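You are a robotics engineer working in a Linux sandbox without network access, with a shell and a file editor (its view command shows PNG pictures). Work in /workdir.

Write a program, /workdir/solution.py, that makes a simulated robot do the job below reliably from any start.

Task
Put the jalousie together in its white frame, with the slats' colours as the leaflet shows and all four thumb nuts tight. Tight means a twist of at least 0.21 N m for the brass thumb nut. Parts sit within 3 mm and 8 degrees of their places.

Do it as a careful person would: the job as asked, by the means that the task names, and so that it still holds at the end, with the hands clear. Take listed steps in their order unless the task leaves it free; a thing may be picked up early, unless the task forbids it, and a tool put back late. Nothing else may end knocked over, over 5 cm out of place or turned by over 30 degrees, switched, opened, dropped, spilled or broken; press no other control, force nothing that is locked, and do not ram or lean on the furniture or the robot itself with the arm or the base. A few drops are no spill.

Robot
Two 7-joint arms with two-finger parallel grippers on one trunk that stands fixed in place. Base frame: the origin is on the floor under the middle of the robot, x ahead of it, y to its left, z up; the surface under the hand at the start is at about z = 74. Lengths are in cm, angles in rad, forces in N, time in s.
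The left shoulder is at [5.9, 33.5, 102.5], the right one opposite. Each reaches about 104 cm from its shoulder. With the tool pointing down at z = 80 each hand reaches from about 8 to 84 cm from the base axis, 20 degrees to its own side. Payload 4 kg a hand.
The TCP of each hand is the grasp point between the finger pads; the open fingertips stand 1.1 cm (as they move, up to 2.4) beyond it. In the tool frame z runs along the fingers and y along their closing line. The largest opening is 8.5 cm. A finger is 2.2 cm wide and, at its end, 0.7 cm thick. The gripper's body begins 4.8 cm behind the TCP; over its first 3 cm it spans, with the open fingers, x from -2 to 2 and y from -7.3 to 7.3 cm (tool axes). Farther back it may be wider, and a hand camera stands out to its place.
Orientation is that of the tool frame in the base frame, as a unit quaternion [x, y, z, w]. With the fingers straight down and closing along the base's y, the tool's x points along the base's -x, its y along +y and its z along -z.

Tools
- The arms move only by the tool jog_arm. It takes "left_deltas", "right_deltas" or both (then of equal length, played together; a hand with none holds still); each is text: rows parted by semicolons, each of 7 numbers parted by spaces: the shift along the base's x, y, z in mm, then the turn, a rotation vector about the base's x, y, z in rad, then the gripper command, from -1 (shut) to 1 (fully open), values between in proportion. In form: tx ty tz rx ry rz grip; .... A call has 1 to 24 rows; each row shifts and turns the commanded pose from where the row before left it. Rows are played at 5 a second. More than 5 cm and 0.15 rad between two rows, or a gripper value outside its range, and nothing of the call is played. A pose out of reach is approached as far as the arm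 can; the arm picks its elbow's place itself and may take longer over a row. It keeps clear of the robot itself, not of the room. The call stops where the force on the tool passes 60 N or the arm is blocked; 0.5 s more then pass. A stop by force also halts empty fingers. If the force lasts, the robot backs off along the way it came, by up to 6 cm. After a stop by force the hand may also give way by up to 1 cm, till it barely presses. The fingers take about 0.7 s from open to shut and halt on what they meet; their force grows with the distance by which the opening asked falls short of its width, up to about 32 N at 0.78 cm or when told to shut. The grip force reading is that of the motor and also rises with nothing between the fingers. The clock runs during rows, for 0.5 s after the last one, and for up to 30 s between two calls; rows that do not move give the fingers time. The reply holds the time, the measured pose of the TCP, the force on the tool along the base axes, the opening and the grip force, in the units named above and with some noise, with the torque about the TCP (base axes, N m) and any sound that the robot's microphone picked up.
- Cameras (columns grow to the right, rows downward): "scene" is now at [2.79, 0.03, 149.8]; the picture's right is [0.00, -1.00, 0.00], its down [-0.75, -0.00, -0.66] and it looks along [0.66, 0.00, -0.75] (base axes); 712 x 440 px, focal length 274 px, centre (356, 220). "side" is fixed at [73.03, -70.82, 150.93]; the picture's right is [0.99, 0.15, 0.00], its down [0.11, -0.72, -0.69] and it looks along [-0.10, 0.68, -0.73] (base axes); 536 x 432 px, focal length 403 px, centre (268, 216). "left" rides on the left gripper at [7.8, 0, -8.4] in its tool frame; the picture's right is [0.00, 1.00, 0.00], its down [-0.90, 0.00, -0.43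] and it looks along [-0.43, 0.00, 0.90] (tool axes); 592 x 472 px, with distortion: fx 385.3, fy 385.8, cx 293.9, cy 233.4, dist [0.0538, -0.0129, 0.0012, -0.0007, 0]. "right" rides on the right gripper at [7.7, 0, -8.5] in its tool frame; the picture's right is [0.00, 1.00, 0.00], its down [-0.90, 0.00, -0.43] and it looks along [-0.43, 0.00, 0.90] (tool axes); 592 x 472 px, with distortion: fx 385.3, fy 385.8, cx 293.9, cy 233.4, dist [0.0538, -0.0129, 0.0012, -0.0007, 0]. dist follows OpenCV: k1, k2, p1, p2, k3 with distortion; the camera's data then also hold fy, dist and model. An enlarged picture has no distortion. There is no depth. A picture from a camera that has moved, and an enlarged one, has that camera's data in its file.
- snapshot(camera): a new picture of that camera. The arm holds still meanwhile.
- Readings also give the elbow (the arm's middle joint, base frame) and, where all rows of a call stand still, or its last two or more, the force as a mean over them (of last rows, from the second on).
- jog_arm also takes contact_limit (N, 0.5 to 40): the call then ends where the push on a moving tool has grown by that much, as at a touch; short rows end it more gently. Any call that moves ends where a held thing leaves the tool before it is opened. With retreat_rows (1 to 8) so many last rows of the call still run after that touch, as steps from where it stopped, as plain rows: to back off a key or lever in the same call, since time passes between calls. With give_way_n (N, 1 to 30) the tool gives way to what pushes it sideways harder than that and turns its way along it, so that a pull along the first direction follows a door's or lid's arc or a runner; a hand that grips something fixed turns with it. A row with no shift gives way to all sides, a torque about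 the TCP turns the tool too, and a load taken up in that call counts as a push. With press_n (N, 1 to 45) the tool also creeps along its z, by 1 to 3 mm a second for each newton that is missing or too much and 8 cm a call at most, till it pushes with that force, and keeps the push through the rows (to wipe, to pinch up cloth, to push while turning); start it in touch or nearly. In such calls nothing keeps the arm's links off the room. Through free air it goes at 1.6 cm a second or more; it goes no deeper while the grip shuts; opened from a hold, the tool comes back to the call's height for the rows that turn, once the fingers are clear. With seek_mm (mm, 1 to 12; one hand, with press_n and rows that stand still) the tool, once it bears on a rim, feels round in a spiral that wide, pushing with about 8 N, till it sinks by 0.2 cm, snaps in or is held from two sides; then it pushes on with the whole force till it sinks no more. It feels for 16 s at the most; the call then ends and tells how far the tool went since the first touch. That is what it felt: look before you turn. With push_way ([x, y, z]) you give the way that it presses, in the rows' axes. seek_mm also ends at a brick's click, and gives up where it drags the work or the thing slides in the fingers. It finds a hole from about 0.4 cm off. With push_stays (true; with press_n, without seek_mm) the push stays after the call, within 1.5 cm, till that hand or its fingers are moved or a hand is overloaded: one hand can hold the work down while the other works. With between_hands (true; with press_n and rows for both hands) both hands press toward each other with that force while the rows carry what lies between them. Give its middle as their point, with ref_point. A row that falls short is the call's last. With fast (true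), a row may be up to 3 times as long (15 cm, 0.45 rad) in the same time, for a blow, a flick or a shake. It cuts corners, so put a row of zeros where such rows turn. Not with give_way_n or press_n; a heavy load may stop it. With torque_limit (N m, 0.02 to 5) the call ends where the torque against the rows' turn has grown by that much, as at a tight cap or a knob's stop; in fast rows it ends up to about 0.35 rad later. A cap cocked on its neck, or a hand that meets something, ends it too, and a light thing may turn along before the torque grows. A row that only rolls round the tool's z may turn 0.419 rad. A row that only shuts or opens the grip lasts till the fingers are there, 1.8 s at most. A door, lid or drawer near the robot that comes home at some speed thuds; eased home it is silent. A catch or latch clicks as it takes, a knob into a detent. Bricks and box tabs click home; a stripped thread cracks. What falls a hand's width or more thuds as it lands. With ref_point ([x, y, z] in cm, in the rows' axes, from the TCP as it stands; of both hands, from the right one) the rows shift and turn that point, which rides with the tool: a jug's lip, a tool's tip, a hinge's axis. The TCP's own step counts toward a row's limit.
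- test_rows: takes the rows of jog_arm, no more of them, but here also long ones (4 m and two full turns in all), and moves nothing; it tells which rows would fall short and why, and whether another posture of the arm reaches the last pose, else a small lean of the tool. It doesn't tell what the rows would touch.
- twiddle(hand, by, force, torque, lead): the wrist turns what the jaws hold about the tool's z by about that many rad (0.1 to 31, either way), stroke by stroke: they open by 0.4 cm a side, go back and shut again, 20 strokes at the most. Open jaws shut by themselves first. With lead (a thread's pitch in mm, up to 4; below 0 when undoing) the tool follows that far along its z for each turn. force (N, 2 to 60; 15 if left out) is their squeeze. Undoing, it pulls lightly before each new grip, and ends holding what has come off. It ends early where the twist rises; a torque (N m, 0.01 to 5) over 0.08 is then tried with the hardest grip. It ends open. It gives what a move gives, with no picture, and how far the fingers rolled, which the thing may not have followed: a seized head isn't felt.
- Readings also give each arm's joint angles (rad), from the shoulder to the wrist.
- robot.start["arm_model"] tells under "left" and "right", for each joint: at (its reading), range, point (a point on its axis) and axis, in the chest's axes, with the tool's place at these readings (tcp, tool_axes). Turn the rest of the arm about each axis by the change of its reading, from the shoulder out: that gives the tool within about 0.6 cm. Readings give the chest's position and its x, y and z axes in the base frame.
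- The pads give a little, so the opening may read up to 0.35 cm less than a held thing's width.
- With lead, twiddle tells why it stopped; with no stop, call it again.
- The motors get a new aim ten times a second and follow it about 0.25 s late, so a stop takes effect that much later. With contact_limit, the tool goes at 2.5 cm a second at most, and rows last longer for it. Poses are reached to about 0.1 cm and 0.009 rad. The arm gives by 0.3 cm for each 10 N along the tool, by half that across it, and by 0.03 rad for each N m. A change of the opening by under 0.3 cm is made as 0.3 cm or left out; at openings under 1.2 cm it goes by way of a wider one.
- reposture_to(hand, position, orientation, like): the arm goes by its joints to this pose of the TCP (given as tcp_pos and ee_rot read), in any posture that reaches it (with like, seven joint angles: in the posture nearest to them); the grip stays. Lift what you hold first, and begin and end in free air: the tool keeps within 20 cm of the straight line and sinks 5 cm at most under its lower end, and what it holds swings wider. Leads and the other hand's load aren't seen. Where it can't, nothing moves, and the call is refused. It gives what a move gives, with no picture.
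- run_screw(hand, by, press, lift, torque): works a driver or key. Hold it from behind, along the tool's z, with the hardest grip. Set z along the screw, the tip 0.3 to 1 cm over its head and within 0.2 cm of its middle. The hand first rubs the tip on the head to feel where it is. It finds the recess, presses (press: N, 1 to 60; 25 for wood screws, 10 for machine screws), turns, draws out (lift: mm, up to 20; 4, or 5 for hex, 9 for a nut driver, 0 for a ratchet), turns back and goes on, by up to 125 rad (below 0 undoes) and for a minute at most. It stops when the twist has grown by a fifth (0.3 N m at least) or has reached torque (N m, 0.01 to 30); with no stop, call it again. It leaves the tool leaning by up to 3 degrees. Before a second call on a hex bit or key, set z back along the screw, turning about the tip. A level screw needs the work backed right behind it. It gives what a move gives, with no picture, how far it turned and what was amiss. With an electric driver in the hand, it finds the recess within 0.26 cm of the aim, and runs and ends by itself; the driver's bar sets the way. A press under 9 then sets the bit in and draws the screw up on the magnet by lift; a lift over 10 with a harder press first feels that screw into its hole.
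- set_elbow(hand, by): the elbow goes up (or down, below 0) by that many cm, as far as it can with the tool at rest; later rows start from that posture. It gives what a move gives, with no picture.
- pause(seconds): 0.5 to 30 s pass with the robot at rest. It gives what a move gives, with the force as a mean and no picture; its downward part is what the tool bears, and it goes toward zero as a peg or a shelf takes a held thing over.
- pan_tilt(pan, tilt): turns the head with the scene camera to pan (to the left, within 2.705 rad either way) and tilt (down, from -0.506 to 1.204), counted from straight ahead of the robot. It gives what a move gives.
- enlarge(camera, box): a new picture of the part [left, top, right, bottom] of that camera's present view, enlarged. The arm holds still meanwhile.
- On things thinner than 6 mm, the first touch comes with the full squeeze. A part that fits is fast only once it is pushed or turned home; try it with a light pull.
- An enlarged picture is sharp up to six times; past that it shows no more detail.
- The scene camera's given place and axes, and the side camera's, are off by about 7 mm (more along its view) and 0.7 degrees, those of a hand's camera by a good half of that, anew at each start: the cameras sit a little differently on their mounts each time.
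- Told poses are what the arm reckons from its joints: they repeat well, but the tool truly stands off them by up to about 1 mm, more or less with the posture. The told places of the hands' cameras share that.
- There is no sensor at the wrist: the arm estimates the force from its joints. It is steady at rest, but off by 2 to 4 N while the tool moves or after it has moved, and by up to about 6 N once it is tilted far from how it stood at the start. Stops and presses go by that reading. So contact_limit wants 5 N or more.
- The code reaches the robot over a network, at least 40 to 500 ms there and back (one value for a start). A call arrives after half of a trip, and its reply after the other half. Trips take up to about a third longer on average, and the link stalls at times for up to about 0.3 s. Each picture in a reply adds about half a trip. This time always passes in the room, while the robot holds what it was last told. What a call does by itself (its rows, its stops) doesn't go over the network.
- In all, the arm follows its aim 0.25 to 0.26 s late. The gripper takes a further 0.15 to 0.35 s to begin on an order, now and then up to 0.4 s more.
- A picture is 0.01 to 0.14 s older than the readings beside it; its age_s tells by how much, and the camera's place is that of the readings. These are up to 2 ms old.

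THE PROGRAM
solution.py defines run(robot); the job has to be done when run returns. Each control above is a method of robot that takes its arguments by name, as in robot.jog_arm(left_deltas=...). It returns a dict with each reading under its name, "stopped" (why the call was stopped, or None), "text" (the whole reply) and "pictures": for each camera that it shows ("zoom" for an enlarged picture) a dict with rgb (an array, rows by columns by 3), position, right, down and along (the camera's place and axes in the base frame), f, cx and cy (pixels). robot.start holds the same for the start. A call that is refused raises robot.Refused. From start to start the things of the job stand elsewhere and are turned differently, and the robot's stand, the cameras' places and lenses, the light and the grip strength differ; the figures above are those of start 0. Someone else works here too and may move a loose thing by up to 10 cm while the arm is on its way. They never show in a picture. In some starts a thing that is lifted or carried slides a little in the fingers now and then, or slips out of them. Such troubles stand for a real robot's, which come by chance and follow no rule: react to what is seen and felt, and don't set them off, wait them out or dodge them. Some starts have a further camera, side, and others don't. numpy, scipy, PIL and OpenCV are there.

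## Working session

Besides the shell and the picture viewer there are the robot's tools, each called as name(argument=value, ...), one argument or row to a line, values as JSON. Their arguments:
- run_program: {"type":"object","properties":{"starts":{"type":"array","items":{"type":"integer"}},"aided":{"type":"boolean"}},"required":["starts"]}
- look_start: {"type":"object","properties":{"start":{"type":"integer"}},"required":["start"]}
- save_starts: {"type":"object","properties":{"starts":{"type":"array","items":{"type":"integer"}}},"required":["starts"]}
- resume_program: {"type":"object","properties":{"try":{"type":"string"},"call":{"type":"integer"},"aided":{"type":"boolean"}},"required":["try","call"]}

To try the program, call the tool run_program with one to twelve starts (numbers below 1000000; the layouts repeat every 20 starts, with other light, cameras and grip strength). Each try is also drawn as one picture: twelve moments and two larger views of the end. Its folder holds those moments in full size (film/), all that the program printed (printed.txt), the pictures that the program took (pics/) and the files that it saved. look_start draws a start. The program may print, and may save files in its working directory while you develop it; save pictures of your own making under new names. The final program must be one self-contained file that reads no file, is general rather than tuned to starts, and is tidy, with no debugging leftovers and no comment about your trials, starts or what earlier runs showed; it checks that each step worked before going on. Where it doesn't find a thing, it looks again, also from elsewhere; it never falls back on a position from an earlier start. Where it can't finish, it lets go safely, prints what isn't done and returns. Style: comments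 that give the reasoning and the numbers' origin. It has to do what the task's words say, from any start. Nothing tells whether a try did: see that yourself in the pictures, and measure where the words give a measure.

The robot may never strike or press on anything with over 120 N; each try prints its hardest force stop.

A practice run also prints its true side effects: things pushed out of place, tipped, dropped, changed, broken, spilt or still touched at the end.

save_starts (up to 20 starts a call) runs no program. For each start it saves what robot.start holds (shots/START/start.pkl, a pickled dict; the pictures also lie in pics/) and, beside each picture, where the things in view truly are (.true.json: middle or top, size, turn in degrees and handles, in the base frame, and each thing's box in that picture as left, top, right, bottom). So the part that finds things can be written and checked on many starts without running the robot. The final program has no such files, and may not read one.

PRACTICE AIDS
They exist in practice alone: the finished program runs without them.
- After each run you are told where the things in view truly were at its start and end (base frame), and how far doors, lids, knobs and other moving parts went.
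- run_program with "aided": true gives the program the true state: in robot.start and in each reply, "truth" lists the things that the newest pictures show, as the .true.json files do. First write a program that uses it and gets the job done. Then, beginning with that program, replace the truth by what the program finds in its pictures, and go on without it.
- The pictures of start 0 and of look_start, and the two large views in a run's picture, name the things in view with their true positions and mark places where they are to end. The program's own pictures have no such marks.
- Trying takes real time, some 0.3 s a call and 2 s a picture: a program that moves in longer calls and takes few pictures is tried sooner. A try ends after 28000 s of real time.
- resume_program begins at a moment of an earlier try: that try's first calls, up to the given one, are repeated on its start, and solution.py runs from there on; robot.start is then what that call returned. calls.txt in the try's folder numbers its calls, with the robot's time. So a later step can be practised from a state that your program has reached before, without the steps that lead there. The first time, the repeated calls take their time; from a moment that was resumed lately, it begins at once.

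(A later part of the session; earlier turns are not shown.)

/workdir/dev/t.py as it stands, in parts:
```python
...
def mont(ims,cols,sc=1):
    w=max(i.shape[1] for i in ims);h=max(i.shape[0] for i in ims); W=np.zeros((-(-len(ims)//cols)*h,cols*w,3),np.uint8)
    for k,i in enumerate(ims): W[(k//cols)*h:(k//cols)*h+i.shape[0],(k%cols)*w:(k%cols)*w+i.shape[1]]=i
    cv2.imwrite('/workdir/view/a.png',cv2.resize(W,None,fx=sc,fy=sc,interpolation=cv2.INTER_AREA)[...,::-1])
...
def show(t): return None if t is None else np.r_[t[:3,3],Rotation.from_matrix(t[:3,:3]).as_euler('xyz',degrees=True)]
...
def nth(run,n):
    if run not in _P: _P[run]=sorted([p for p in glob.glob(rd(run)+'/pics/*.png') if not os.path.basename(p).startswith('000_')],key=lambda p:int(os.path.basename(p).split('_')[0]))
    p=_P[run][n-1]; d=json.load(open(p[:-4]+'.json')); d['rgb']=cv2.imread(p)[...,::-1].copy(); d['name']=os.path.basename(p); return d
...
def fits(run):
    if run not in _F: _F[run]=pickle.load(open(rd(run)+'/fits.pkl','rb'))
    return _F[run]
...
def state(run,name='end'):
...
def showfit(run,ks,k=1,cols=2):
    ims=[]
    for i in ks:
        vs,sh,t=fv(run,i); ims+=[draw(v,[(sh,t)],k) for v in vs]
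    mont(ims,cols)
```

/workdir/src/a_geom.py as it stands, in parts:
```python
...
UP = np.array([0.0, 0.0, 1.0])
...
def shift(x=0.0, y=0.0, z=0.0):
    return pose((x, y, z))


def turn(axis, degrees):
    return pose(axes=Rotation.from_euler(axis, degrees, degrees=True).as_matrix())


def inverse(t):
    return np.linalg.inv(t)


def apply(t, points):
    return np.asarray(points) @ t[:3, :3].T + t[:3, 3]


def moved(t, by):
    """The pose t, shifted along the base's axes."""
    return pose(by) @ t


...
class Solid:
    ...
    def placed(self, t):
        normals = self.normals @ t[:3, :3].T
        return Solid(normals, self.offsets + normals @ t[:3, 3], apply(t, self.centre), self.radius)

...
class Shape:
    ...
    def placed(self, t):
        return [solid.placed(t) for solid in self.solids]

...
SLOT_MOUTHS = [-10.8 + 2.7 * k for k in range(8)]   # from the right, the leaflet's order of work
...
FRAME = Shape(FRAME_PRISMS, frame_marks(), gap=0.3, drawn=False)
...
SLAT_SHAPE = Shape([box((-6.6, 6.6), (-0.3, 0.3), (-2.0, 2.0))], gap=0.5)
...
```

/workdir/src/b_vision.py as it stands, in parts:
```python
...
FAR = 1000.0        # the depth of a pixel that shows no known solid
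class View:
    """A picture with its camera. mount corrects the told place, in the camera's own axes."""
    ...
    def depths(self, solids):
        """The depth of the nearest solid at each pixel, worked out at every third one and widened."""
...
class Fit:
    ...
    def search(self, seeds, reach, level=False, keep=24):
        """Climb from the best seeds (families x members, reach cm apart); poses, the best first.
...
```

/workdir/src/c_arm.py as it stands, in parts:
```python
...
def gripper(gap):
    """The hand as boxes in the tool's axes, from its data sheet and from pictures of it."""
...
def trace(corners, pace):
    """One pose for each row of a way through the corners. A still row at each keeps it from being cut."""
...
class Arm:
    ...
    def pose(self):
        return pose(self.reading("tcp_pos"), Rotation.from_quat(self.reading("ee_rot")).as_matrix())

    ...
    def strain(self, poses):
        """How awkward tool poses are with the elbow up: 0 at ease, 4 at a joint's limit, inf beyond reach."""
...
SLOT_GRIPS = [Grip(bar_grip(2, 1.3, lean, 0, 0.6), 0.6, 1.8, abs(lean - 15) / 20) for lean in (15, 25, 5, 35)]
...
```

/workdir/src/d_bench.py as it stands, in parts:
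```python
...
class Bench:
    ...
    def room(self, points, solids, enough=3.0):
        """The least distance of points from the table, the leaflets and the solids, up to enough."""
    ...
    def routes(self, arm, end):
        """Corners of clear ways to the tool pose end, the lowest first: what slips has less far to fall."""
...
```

View /workdir/view/a.png

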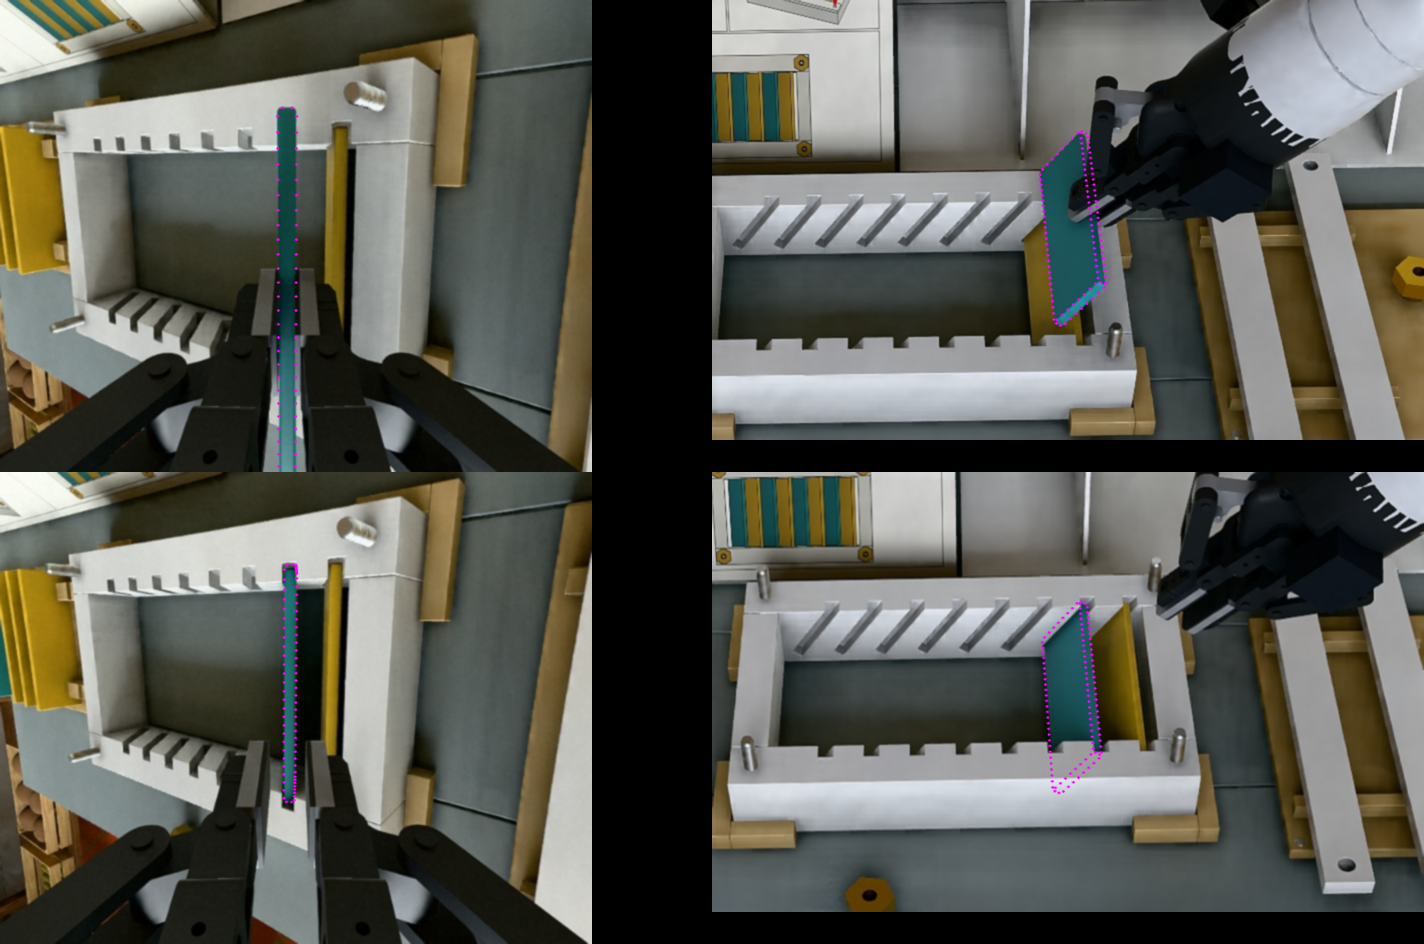

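```bash
cd /workdir && cat > dev/st.py <<'EOF'
import re,sys,glob,numpy as np
np.set_printoptions(precision=2,suppress=True)
def vec(s): return np.array([float(x) for x in s.replace(',',' ').split()])
for d in sorted(sum([glob.glob('runs/%s*'%a) for a in sys.argv[1:]],[])):
    t=open(d+'/log.txt').read()
    m=re.search(r'CAL \[([^\]]*)\].*TRUE \[([^\]]*)\]',t)
    if not m: continue
    fe=vec(m[1])-vec(m[2]); fe[2]=vec(m[1])[2]-78.28
    g=[vec(x)-fe for x in re.findall(r'gauge .*tilt 3\d err \[([^\]]*)\]',t)]
    f=[vec(x)-fe for x in re.findall(r'feel .*tilt 3\d err \[([^\]]*)\]',t)]
    print(d,'frame err',fe,'gauge',len(g),np.mean(g,0),np.std(g,0),'feel',len(f),np.mean(f,0),np.std(f,0))
EOF
python3 dev/st.py 012 013 2>/dev/null; awk '$1>100 && $1<560' runs/013_start19/log.txt | grep -v "register\|None$" | sed 's/ q \[[^]]*\]//; s/err \[[^]]*\] F/F/' | cut -c1-150 | head -60
```

```text
runs/012_start0 frame err [ 0.01  0.08 -0.05] gauge 0 nan nan feel 0 nan nan
runs/012_start1 frame err [-0.08 -0.05 -0.11] gauge 2 [-0.08 -0.02  0.07] [0.01 0.04 0.04] feel 2 [-0.01 -0.05  0.09] [0.   0.02 0.02]
runs/012_start19 frame err [-0.07  0.09 -0.05] gauge 2 [-0.08 -0.02  0.06] [0.05 0.01 0.03] feel 2 [-0.11 -0.01  0.08] [0.01 0.06 0.  ]
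runs/013_start0 frame err [ 0.01  0.09 -0.03] gauge 9 [-0.06 -0.03  0.04] [0.05 0.03 0.05] feel 12 [-0.11 -0.01  0.06] [0.04 0.06 0.03]
runs/013_start1 frame err [-0.06 -0.04 -0.04] gauge 16 [-0.04 -0.04  0.04] [0.02 0.03 0.05] feel 43 [-0.06 -0.03  0.03] [0.04 0.03 0.06]
runs/013_start19 frame err [-0.05  0.08 -0.05] gauge 2 [-0.07 -0.01  0.01] [0.01 0.04 0.01] feel 2 [-0.04 -0.01  0.03] [0.   0.01 0.01]
 102.9   blobs nut 19 [[56.0, -38.0, 76.0], [48.0, -44.0, 75.0], [38.0, -41.0, 75.0], [55.0, -31.0, 76.0], [43.0, -31.0, 76.0], [46.0, -31.0, 76.0], [
 102.9   detect nut None (19, [19], [0.78, 0.97]) 1.2s 
 102.9   detect nut [ 47.25 -42.78  76.39][ 0.8  0.3 44.9] (20, [19], [0.92, 0.95]) 1.3s TRUE [47.9, -42.8, 75.7] yaw 135.0 tilt 0 err [-0.65  0.02  0
 102.9   detect nut None (21, [19], [0.96, 0.92]) 1.2s 
 102.9   detect nut [ 37.96 -40.79  74.48][   1.     0.6 -145.7] (22, [19], [0.96, 0.93]) 1.0s TRUE [38.0, -40.1, 74.9] yaw -175.0 tilt 0 err [-0.04 -
 102.9   detect nut None (23, [19], [0.98, 0.97]) 1.0s 
 102.9   detect nut None (24, [19], [0.43, 0.66]) 1.1s 
 102.9   detect nut None (25, [19], [0.5, 0.48]) 1.0s 
 102.9   detect nut None (26, [19], [0.35, 0.61]) 1.1s 
 102.9   detect nut None (27, [19], [0.74, 0.5]) 1.3s 
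 102.9   blobs nut 20 [[41.0, -13.0, 75.0], [55.0, 15.0, 76.0], [60.0, 15.0, 77.0]]
 102.9   detect nut [ 41.25 -13.51  74.82][-0.6  0.5 97.3] (28, [20], [0.94, 1.0]) 1.0s TRUE [41.4, -13.3, 74.9] yaw 68.0 tilt 0 err [-0.15 -0.21 -0.0
 102.9   detect nut None (29, [20], [0.94, 1.0]) 0.9s 
 102.9   detect nut None (30, [20], [0.4, 1.0]) 1.2s 
 102.9   detect nut [58.12 14.9  78.1 ][35.8 38.8 45.8] (31, [20], [0.84, 1.0]) 1.4s TRUE [41.4, -13.3, 74.9] yaw 68.0 tilt 0 err [16.72 28.2   3.2 ]
 102.9 STEP 1 slat 1 call 46
 102.9   plan slat [55.4 13.8 76.6] 0.0s right cost 3.6 w 0.6 grip [-0.1   0.    3.13][-0. -5.  0.] skew 0 goal [ 53.93 -16.51  78.64][35.   0.  -0.1]
 123.7   detect slat None (32, [21], [0.98, 0.56]) 0.5s 
 123.7 TROUBLE the slat isn't where it was
 130.8   blobs slat 23 [[54.0, 14.0, 77.0], [55.0, 18.0, 77.0], [54.0, 23.0, 77.0], [55.0, 20.0, 77.0], [54.0, 26.0, 77.0]]
 137.9   detect slat None (33, [24, 25], [0.69, 0.86]) 6.6s 
 149.6   detect slat None (34, [26, 27], [0.61, 0.77]) 7.0s 
 162.8   blobs slat 28 [[53.0, 14.0, 77.0], [54.0, 23.0, 77.0], [54.0, 18.0, 77.0], [54.0, 20.0, 77.0], [54.0, 26.0, 77.0]]
 170.9   detect slat None (35, [29, 30], [0.68, 0.87]) 6.7s 
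 182.7   detect slat None (36, [31, 32], [0.52, 0.8]) 8.7s 
 197.6   blobs slat 33 [[53.0, 14.0, 77.0]]
 205.7   detect slat None (37, [34, 35], [0.68, 0.88]) 7.3s 
 219.4   blobs slat 36 [[59.0, -54.0, 76.0], [55.0, -38.0, 77.0], [54.0, -30.0, 77.0]]
 225.1   detect slat None (38, [37, 38], [0.6, 0.97]) 8.2s 
 238.9   detect slat None (39, [39, 40], [0.69, 0.14]) 7.5s 
 255.0   blobs slat 41 [[60.0, 17.0, 79.0], [54.0, 14.0, 78.0], [62.0, 23.0, 78.0], [56.0, 20.0, 78.0], [63.0, 7.0, 78.0], [56.0, 23.0, 78.0]]
 261.7   detect slat None (40, [42, 43], [0.49, 0.87]) 8.6s 
 275.5   detect slat None (41, [44, 45], [0.7, 0.85]) 6.6s 
 284.6   blobs slat 46 [[53.0, 14.0, 78.0], [55.0, 23.0, 78.0], [56.0, 21.0, 77.0], [55.0, 28.0, 78.0], [55.0, 26.0, 78.0], [55.0, 18.0, 77.0], [61.0,
 289.6   detect slat None (42, [47, 48], [0.64, 0.87]) 7.0s 
 301.6   detect slat [56.43 20.24 79.42][ 99.4  -0.  180. ] (43, [49, 50], [0.67, 0.88]) 9.0s TRUE [55.5, 19.1, 76.8] yaw -90.0 tilt 0 err [0.93 1.14 
 301.6   plan slat [39.5 20.6 76. ] 0.0s right cost 1.8 w 0.6 grip [-0.1   0.    3.13][-0. -5.  0.] skew 0 goal [ 53.93 -16.51  78.64][35.   0.  -0.1]
 301.6   plan slat [41.  24.6 76. ] 0.0s right cost 1.9 w 0.6 grip [-0.1   0.    3.13][-0. -5.  0.] skew 0 goal [ 53.93 -16.51  78.64][35.   0.  -0.1]
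 301.6   plan slat [56.4 20.2 79.4] 0.3s left cost 3.8 w 4.0 grip [ 0.   -2.02  0.  ][90.  0.  0.] skew 0 goal [40.48 20.59 79.95][-135.     0.    -0.
 301.6   plan slat [40.5 20.6 80. ] 0.5s right cost 7.8 w 0.6 grip [4.64 0.   3.11][-0. 30. -0.] skew 0 goal [39.48 20.6  75.95][  0.    0.  -90.1]
 313.9   detect slat [56.65 20.25 79.4 ][-99.4   0.1   0.1] (44, [51], [0.73, 0.67]) 0.4s TRUE [55.5, 19.1, 76.8] yaw -90.0 tilt 0 err [1.15 1.15 2.6 
 321.4   feel left short -0.08 F [ 0.7 -0.6  0.2] 
 323.4 TROUBLE the jaws missed the slat
 334.2   blobs slat 53 [[53.0, 14.0, 77.0], [55.0, 18.0, 77.0], [54.0, 23.0, 77.0], [54.0, 20.0, 77.0], [55.0, 26.0, 77.0], [55.0, 29.0, 77.0]]
 342.6   detect slat None (45, [54, 55], [0.68, 0.88]) 8.8s 
 356.6   detect slat None (46, [56, 57], [0.52, 0.86]) 7.7s 
 370.5   blobs slat 58 [[53.0, 14.0, 77.0], [54.0, 23.0, 77.0], [54.0, 18.0, 77.0], [54.0, 26.0, 77.0], [54.0, 20.0, 77.0]]
 378.4   detect slat None (47, [59, 60], [0.66, 0.87]) 6.7s 
 390.2   detect slat [55.94 23.01 78.53][105.7  -0.1   0. ] (48, [61, 62], [0.62, 0.6]) 7.8s TRUE [55.5, 21.7, 76.8] yaw -90.0 tilt 6 err [0.44 1.31 1
 390.2   plan slat [41.  22.6 76. ] 0.0s right cost 1.8 w 0.6 grip [-0.1   0.    3.13][-0. -5.  0.] skew 0 goal [ 53.93 -16.51  78.64][35.   0.  -0.1]
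 390.2   plan slat [38.5 18.6 76. ] 0.0s right cost 1.8 w 0.6 grip [-0.1   0.    3.13][-0. -5.  0.] skew 0 goal [ 53.93 -16.51  78.64][35.   0.  -0.1]
 390.2   plan slat [55.9 23.  78.5] 0.1s left cost 3.0 w 4.0 grip [ 0.   -1.62  0.  ][90.  0.  0.] skew 0 goal [41.98 22.59 79.95][-135.     0.    -0.
 390.2   plan slat [42.  22.6 80. ] 0.3s right cost 7.2 w 0.6 grip [4.32 0.   3.18][-0. 15.  0.] skew 0 goal [38.48 18.6  75.95][  0.    0.  -90.1]
 402.0   detect slat None (49, [63], [0.47, 0.23]) 0.5s 
 402.0 TROUBLE the slat isn't where it was
 407.9   plan slat [55.4 16.5 76.6] 0.0s right cost 4.1 w 0.6 grip [-0.1   0.    3.13][-0. -5.  0.] skew 0 goal [ 53.93 -16.51  78.64][35.   0.  -0.1]
 413.5   detect slat [55.45 16.53 76.59][-0.5  0.1 -0.1] (50, [65], [1.0, 0.53]) 0.4s TRUE [55.5, 16.4, 76.8] yaw -90.0 tilt 0 err [-0.05  0.13 -0.21]
 421.1   feel right short 0.03 F [-0.4  0.   0.1] 
 422.4   held right gap 0.6 30.2 TRUE [55.5, 16.5, 76.8] yaw -90.0 tilt 1 err [-0.05  0.01 -0.2 ]
 426.0   feel right short 0.04 F [-0.3  1.2 -1.6] TRUE [55.6, 16.4, 83.2] yaw -90.0 tilt 1 err [-0.02  0.07 -0.21]
```

```bash
cd /workdir && grep "detect slat" runs/013_start19/log.txt | head -8 | cut -c1-120; python3 -c "
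exec(open('dev/t.py').read())
showfit('013_start19',[11,32,33],cols=3)
for k in (32,33): print(show(fits('013_start19')[k]['t']))"
```

```text
  91.1   detect slat [55.45 19.2  76.6 ][-0.1  0.  -0. ] (11, [17, 18], [0.83, 0.98]) 0.9s TRUE [55.5, 19.1, 76.8] yaw -
  91.1   detect slat [55.44 13.76 76.6 ][-0.7 -0.1  0. ] (12, [17, 18], [0.82, 1.0]) 0.7s TRUE [55.5, 13.7, 76.8] yaw -9
  91.1   detect slat [55.45 16.47 76.59][-0.5  0.   0. ] (13, [17, 18], [0.95, 0.98]) 0.7s TRUE [55.5, 16.4, 76.8] yaw -
  91.1   detect slat [55.47 21.92 76.66][-0.6  0.2 -0.1] (14, [17, 18], [0.88, 0.75]) 0.7s TRUE [55.5, 21.8, 76.8] yaw -
  91.1   detect slat [55.43 24.64 76.62][ 0.3  0.1 -0.1] (15, [17, 18], [0.8, 0.82]) 0.7s TRUE [55.5, 24.5, 76.8] yaw -9
  91.1   detect slat [55.47 32.75 76.77][ 0.3  0.3 -0. ] (16, [17, 18], [0.71, 0.61]) 0.8s TRUE [55.5, 32.6, 76.8] yaw -
  91.1   detect slat [55.5  27.36 76.67][ 0.2  0.2 -0. ] (17, [17, 18], [0.83, 0.57]) 0.7s TRUE [55.5, 27.2, 76.8] yaw -
  91.1   detect slat None (18, [17, 18], [0.84, 0.48]) 0.8s 
[55.41 13.82 76.6  -0.66 -0.13 -0.1 ]
[ 55.85  15.13  78.2  119.36   0.05  -0.04]
```

View /workdir/view/a.png

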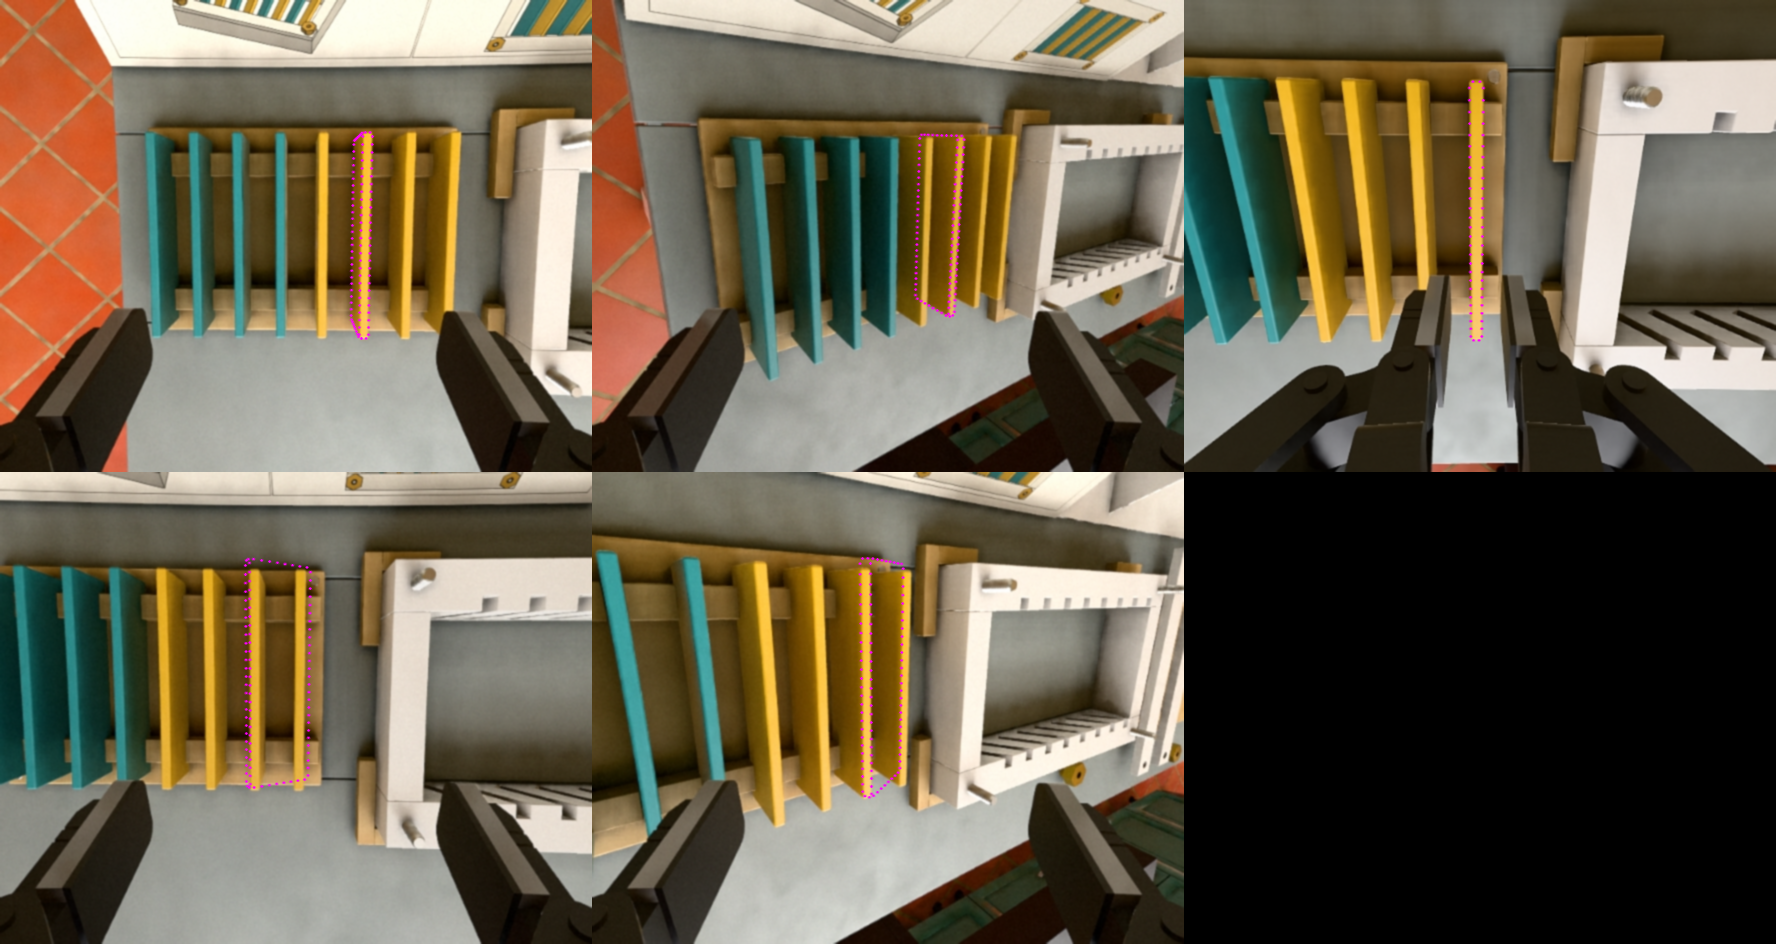

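```bash
cd /workdir && python3 -c "import matplotlib; print(matplotlib.__version__)"; cat > dev/c1.py <<'EOF'
exec(open('dev/t.py').read())
def samples(j,v):
    out={}
    solids=j.fixtures+FRAME.placed(j.frame)+[s for p in j.slats+j.battens if p.pose is not None for s in p.kind.shape.placed(p.pose)]
    D=v.depths(solids)
    def m(sol): 
        d=v.depths(sol); return cv2.erode(((d<FAR)&(d<=D+0.01)).astype(np.uint8),np.ones((9,9)))>0
    out['y']=v.image[m([s for p in j.slats if p.pose is not None and p.colour=='yellow' for s in p.kind.shape.placed(p.pose)])]
    out['t']=v.image[m([s for p in j.slats if p.pose is not None and p.colour=='teal' for s in p.kind.shape.placed(p.pose)])]
    out['w']=v.image[m(j.fixtures)]
    out['f']=v.image[m(FRAME.placed(j.frame))]
    return out
ims=[]
for run in ('013_start0','013_start1','013_start19'):
    j=state(run,'s01')
    for ns in ([16],[17,18],[14,15,3,4]):
        im=np.full((300,520,3),255,np.uint8)
        for n in ns:
            d=nth(run,n); cam=d['name'].split('_')[1][:-4]; v=View(d,j.mounts['scene' if cam=='zoom' else cam])
            S=samples(j,v)
            for k,c in (('f',(150,150,150)),('w',(200,0,0)),('y',(0,160,0))):
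                for p in S[k][::3]:
                    im[int(299-min(p[2],255)),int(min(p[0],255)*2)]=c
        cv2.line(im,(0,299),(510,299-92),(0,0,255),1); cv2.putText(im,run+cam,(10,20),0,0.5,(0,0,0)); ims.append(im)
mont(ims,3)
EOF
python3 dev/c1.py
```

```text
Traceback (most recent call last):
  File "<string>", line 1, in <module>
    import matplotlib; print(matplotlib.__version__)
    ^^^^^^^^^^^^^^^^^
ModuleNotFoundError: No module named 'matplotlib'
```

View /workdir/view/a.png

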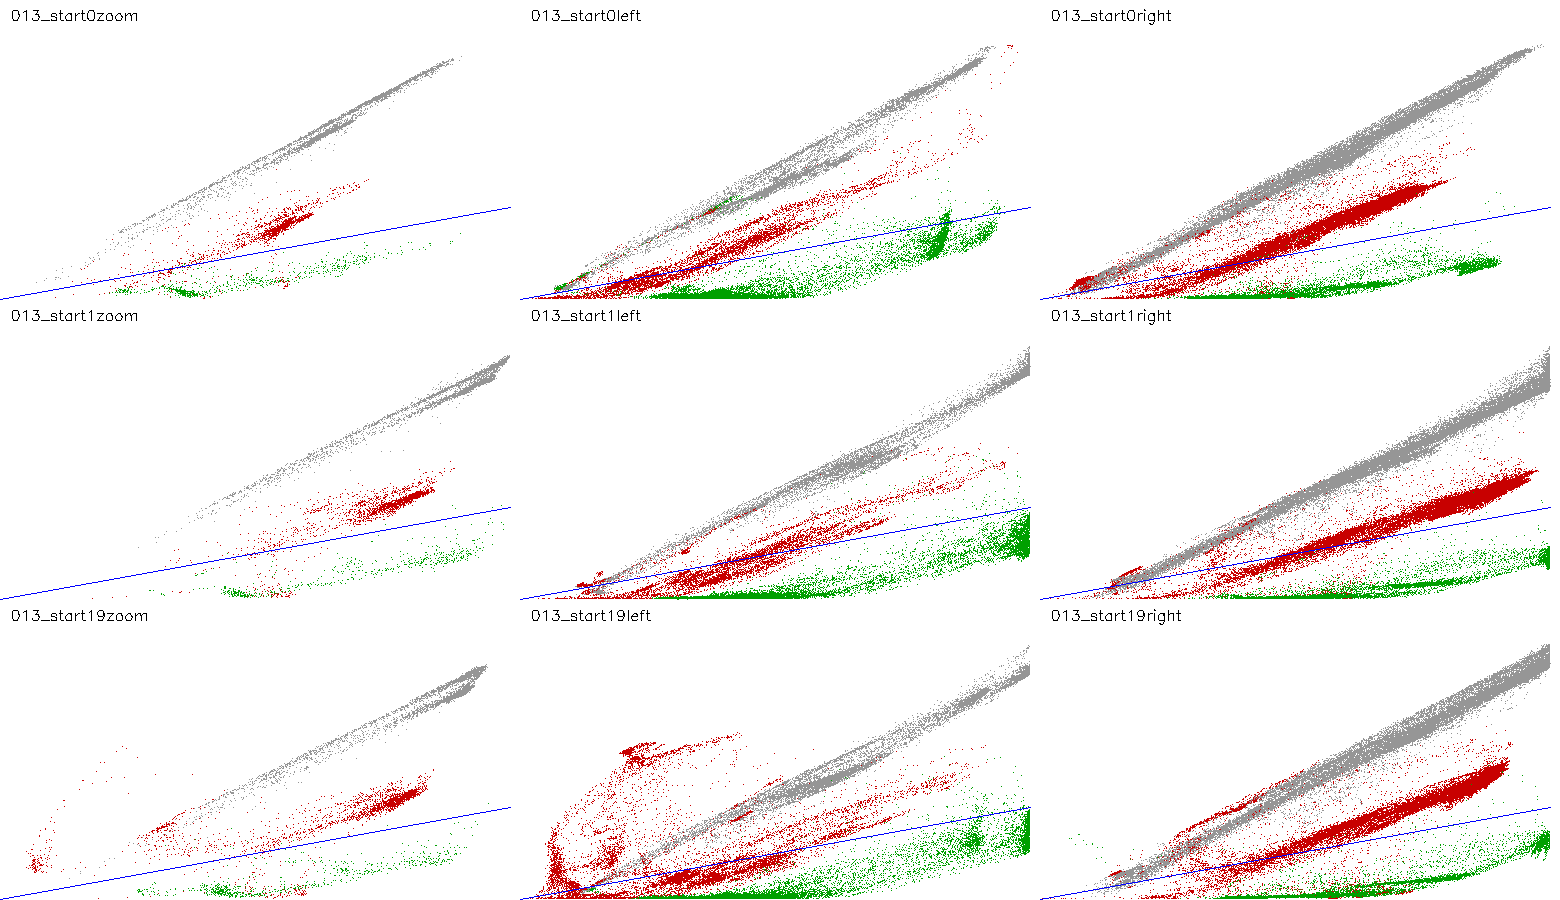

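```bash
cd /workdir && cat > dev/r1.py <<'EOF'
exec(open('dev/t.py').read())
j=state('013_start0','s02'); arm=j.right
slat=[s for s in j.slats if s.colour=='teal'][0]
slat=min([s for s in j.slats if s.colour=='teal'],key=lambda s:s.pose[1,3]); slat.pose=None
P=pose((59.03,23.79,77.2))@turn('z',89.6)
arm.grasp=inverse(SLOT_GRIPS[0].tool); arm.held=slat; arm.aim=P@SLOT_GRIPS[0].tool; arm.asked=0
j.link.last['right_finger_gap']=0.6
mouth=j.frame@shift(y=SLOT_MOUTHS[1])@turn('x',35); end=mouth@shift(z=0.5+3.5)@SLOT_GRIPS[0].tool
print(len(list(j.routes(arm,end))), arm.strain(arm.aim), [arm.strain(moved(arm.aim,h*UP)) for h in (2,4,6,8,10)])
cloud=np.vstack([gripper(0.6).skin,apply(arm.grasp,SLAT_SHAPE.skin)]); solids=j.solids()+j.left.solids()
for h in (3.5,5,7,10):
    a=moved(arm.aim,h*UP); b=moved(end,max(0,a[2,3]-end[2,3])*UP)
    poses=np.array(trace([arm.aim,a,b,end],1.0))
    print(h,arm.strain(poses)[::4],np.array([j.room(apply(t,cloud),solids,0.9) for t in poses[::3]]))
EOF
python3 dev/r1.py
```

```text
0 2.688149331763296 [array(inf), array(inf), array(inf), array(inf), array(inf)]
3.5 [ inf  inf 1.42 0.5  0.07 0.   0.   0.   0.   0.   0.01 0.03] [0.9  0.9  0.9  0.9  0.9  0.9  0.67 0.28 0.4  0.35 0.33 0.39 0.52 0.88 0.9 ]
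5 [ inf  inf 1.88 0.76 0.18 0.   0.   0.   0.   0.   0.   0.02 0.03] [0.9  0.9  0.9  0.9  0.9  0.9  0.9  0.02 0.9  0.9  0.9  0.9  0.9  0.9  0.9  0.9  0.9 ]
7 [ inf  inf  inf 1.41 0.51 0.09 0.   0.   0.   0.   0.   0.01 0.02 0.03] [0.9 0.9 0.9 0.9 0.9 0.9 0.9 0.9 0.9 0.9 0.9 0.9 0.9 0.9 0.9 0.9 0.9 0.9]
10 [ inf  inf  inf  inf 1.43 0.54 0.11 0.   0.   0.   0.   0.   0.   0.01 0.03] [0.9 0.9 0.9 0.9 0.9 0.9 0.9 0.9 0.9 0.9 0.9 0.9 0.9 0.9 0.9 0.9 0.9 0.9 0.9 0.9]
```

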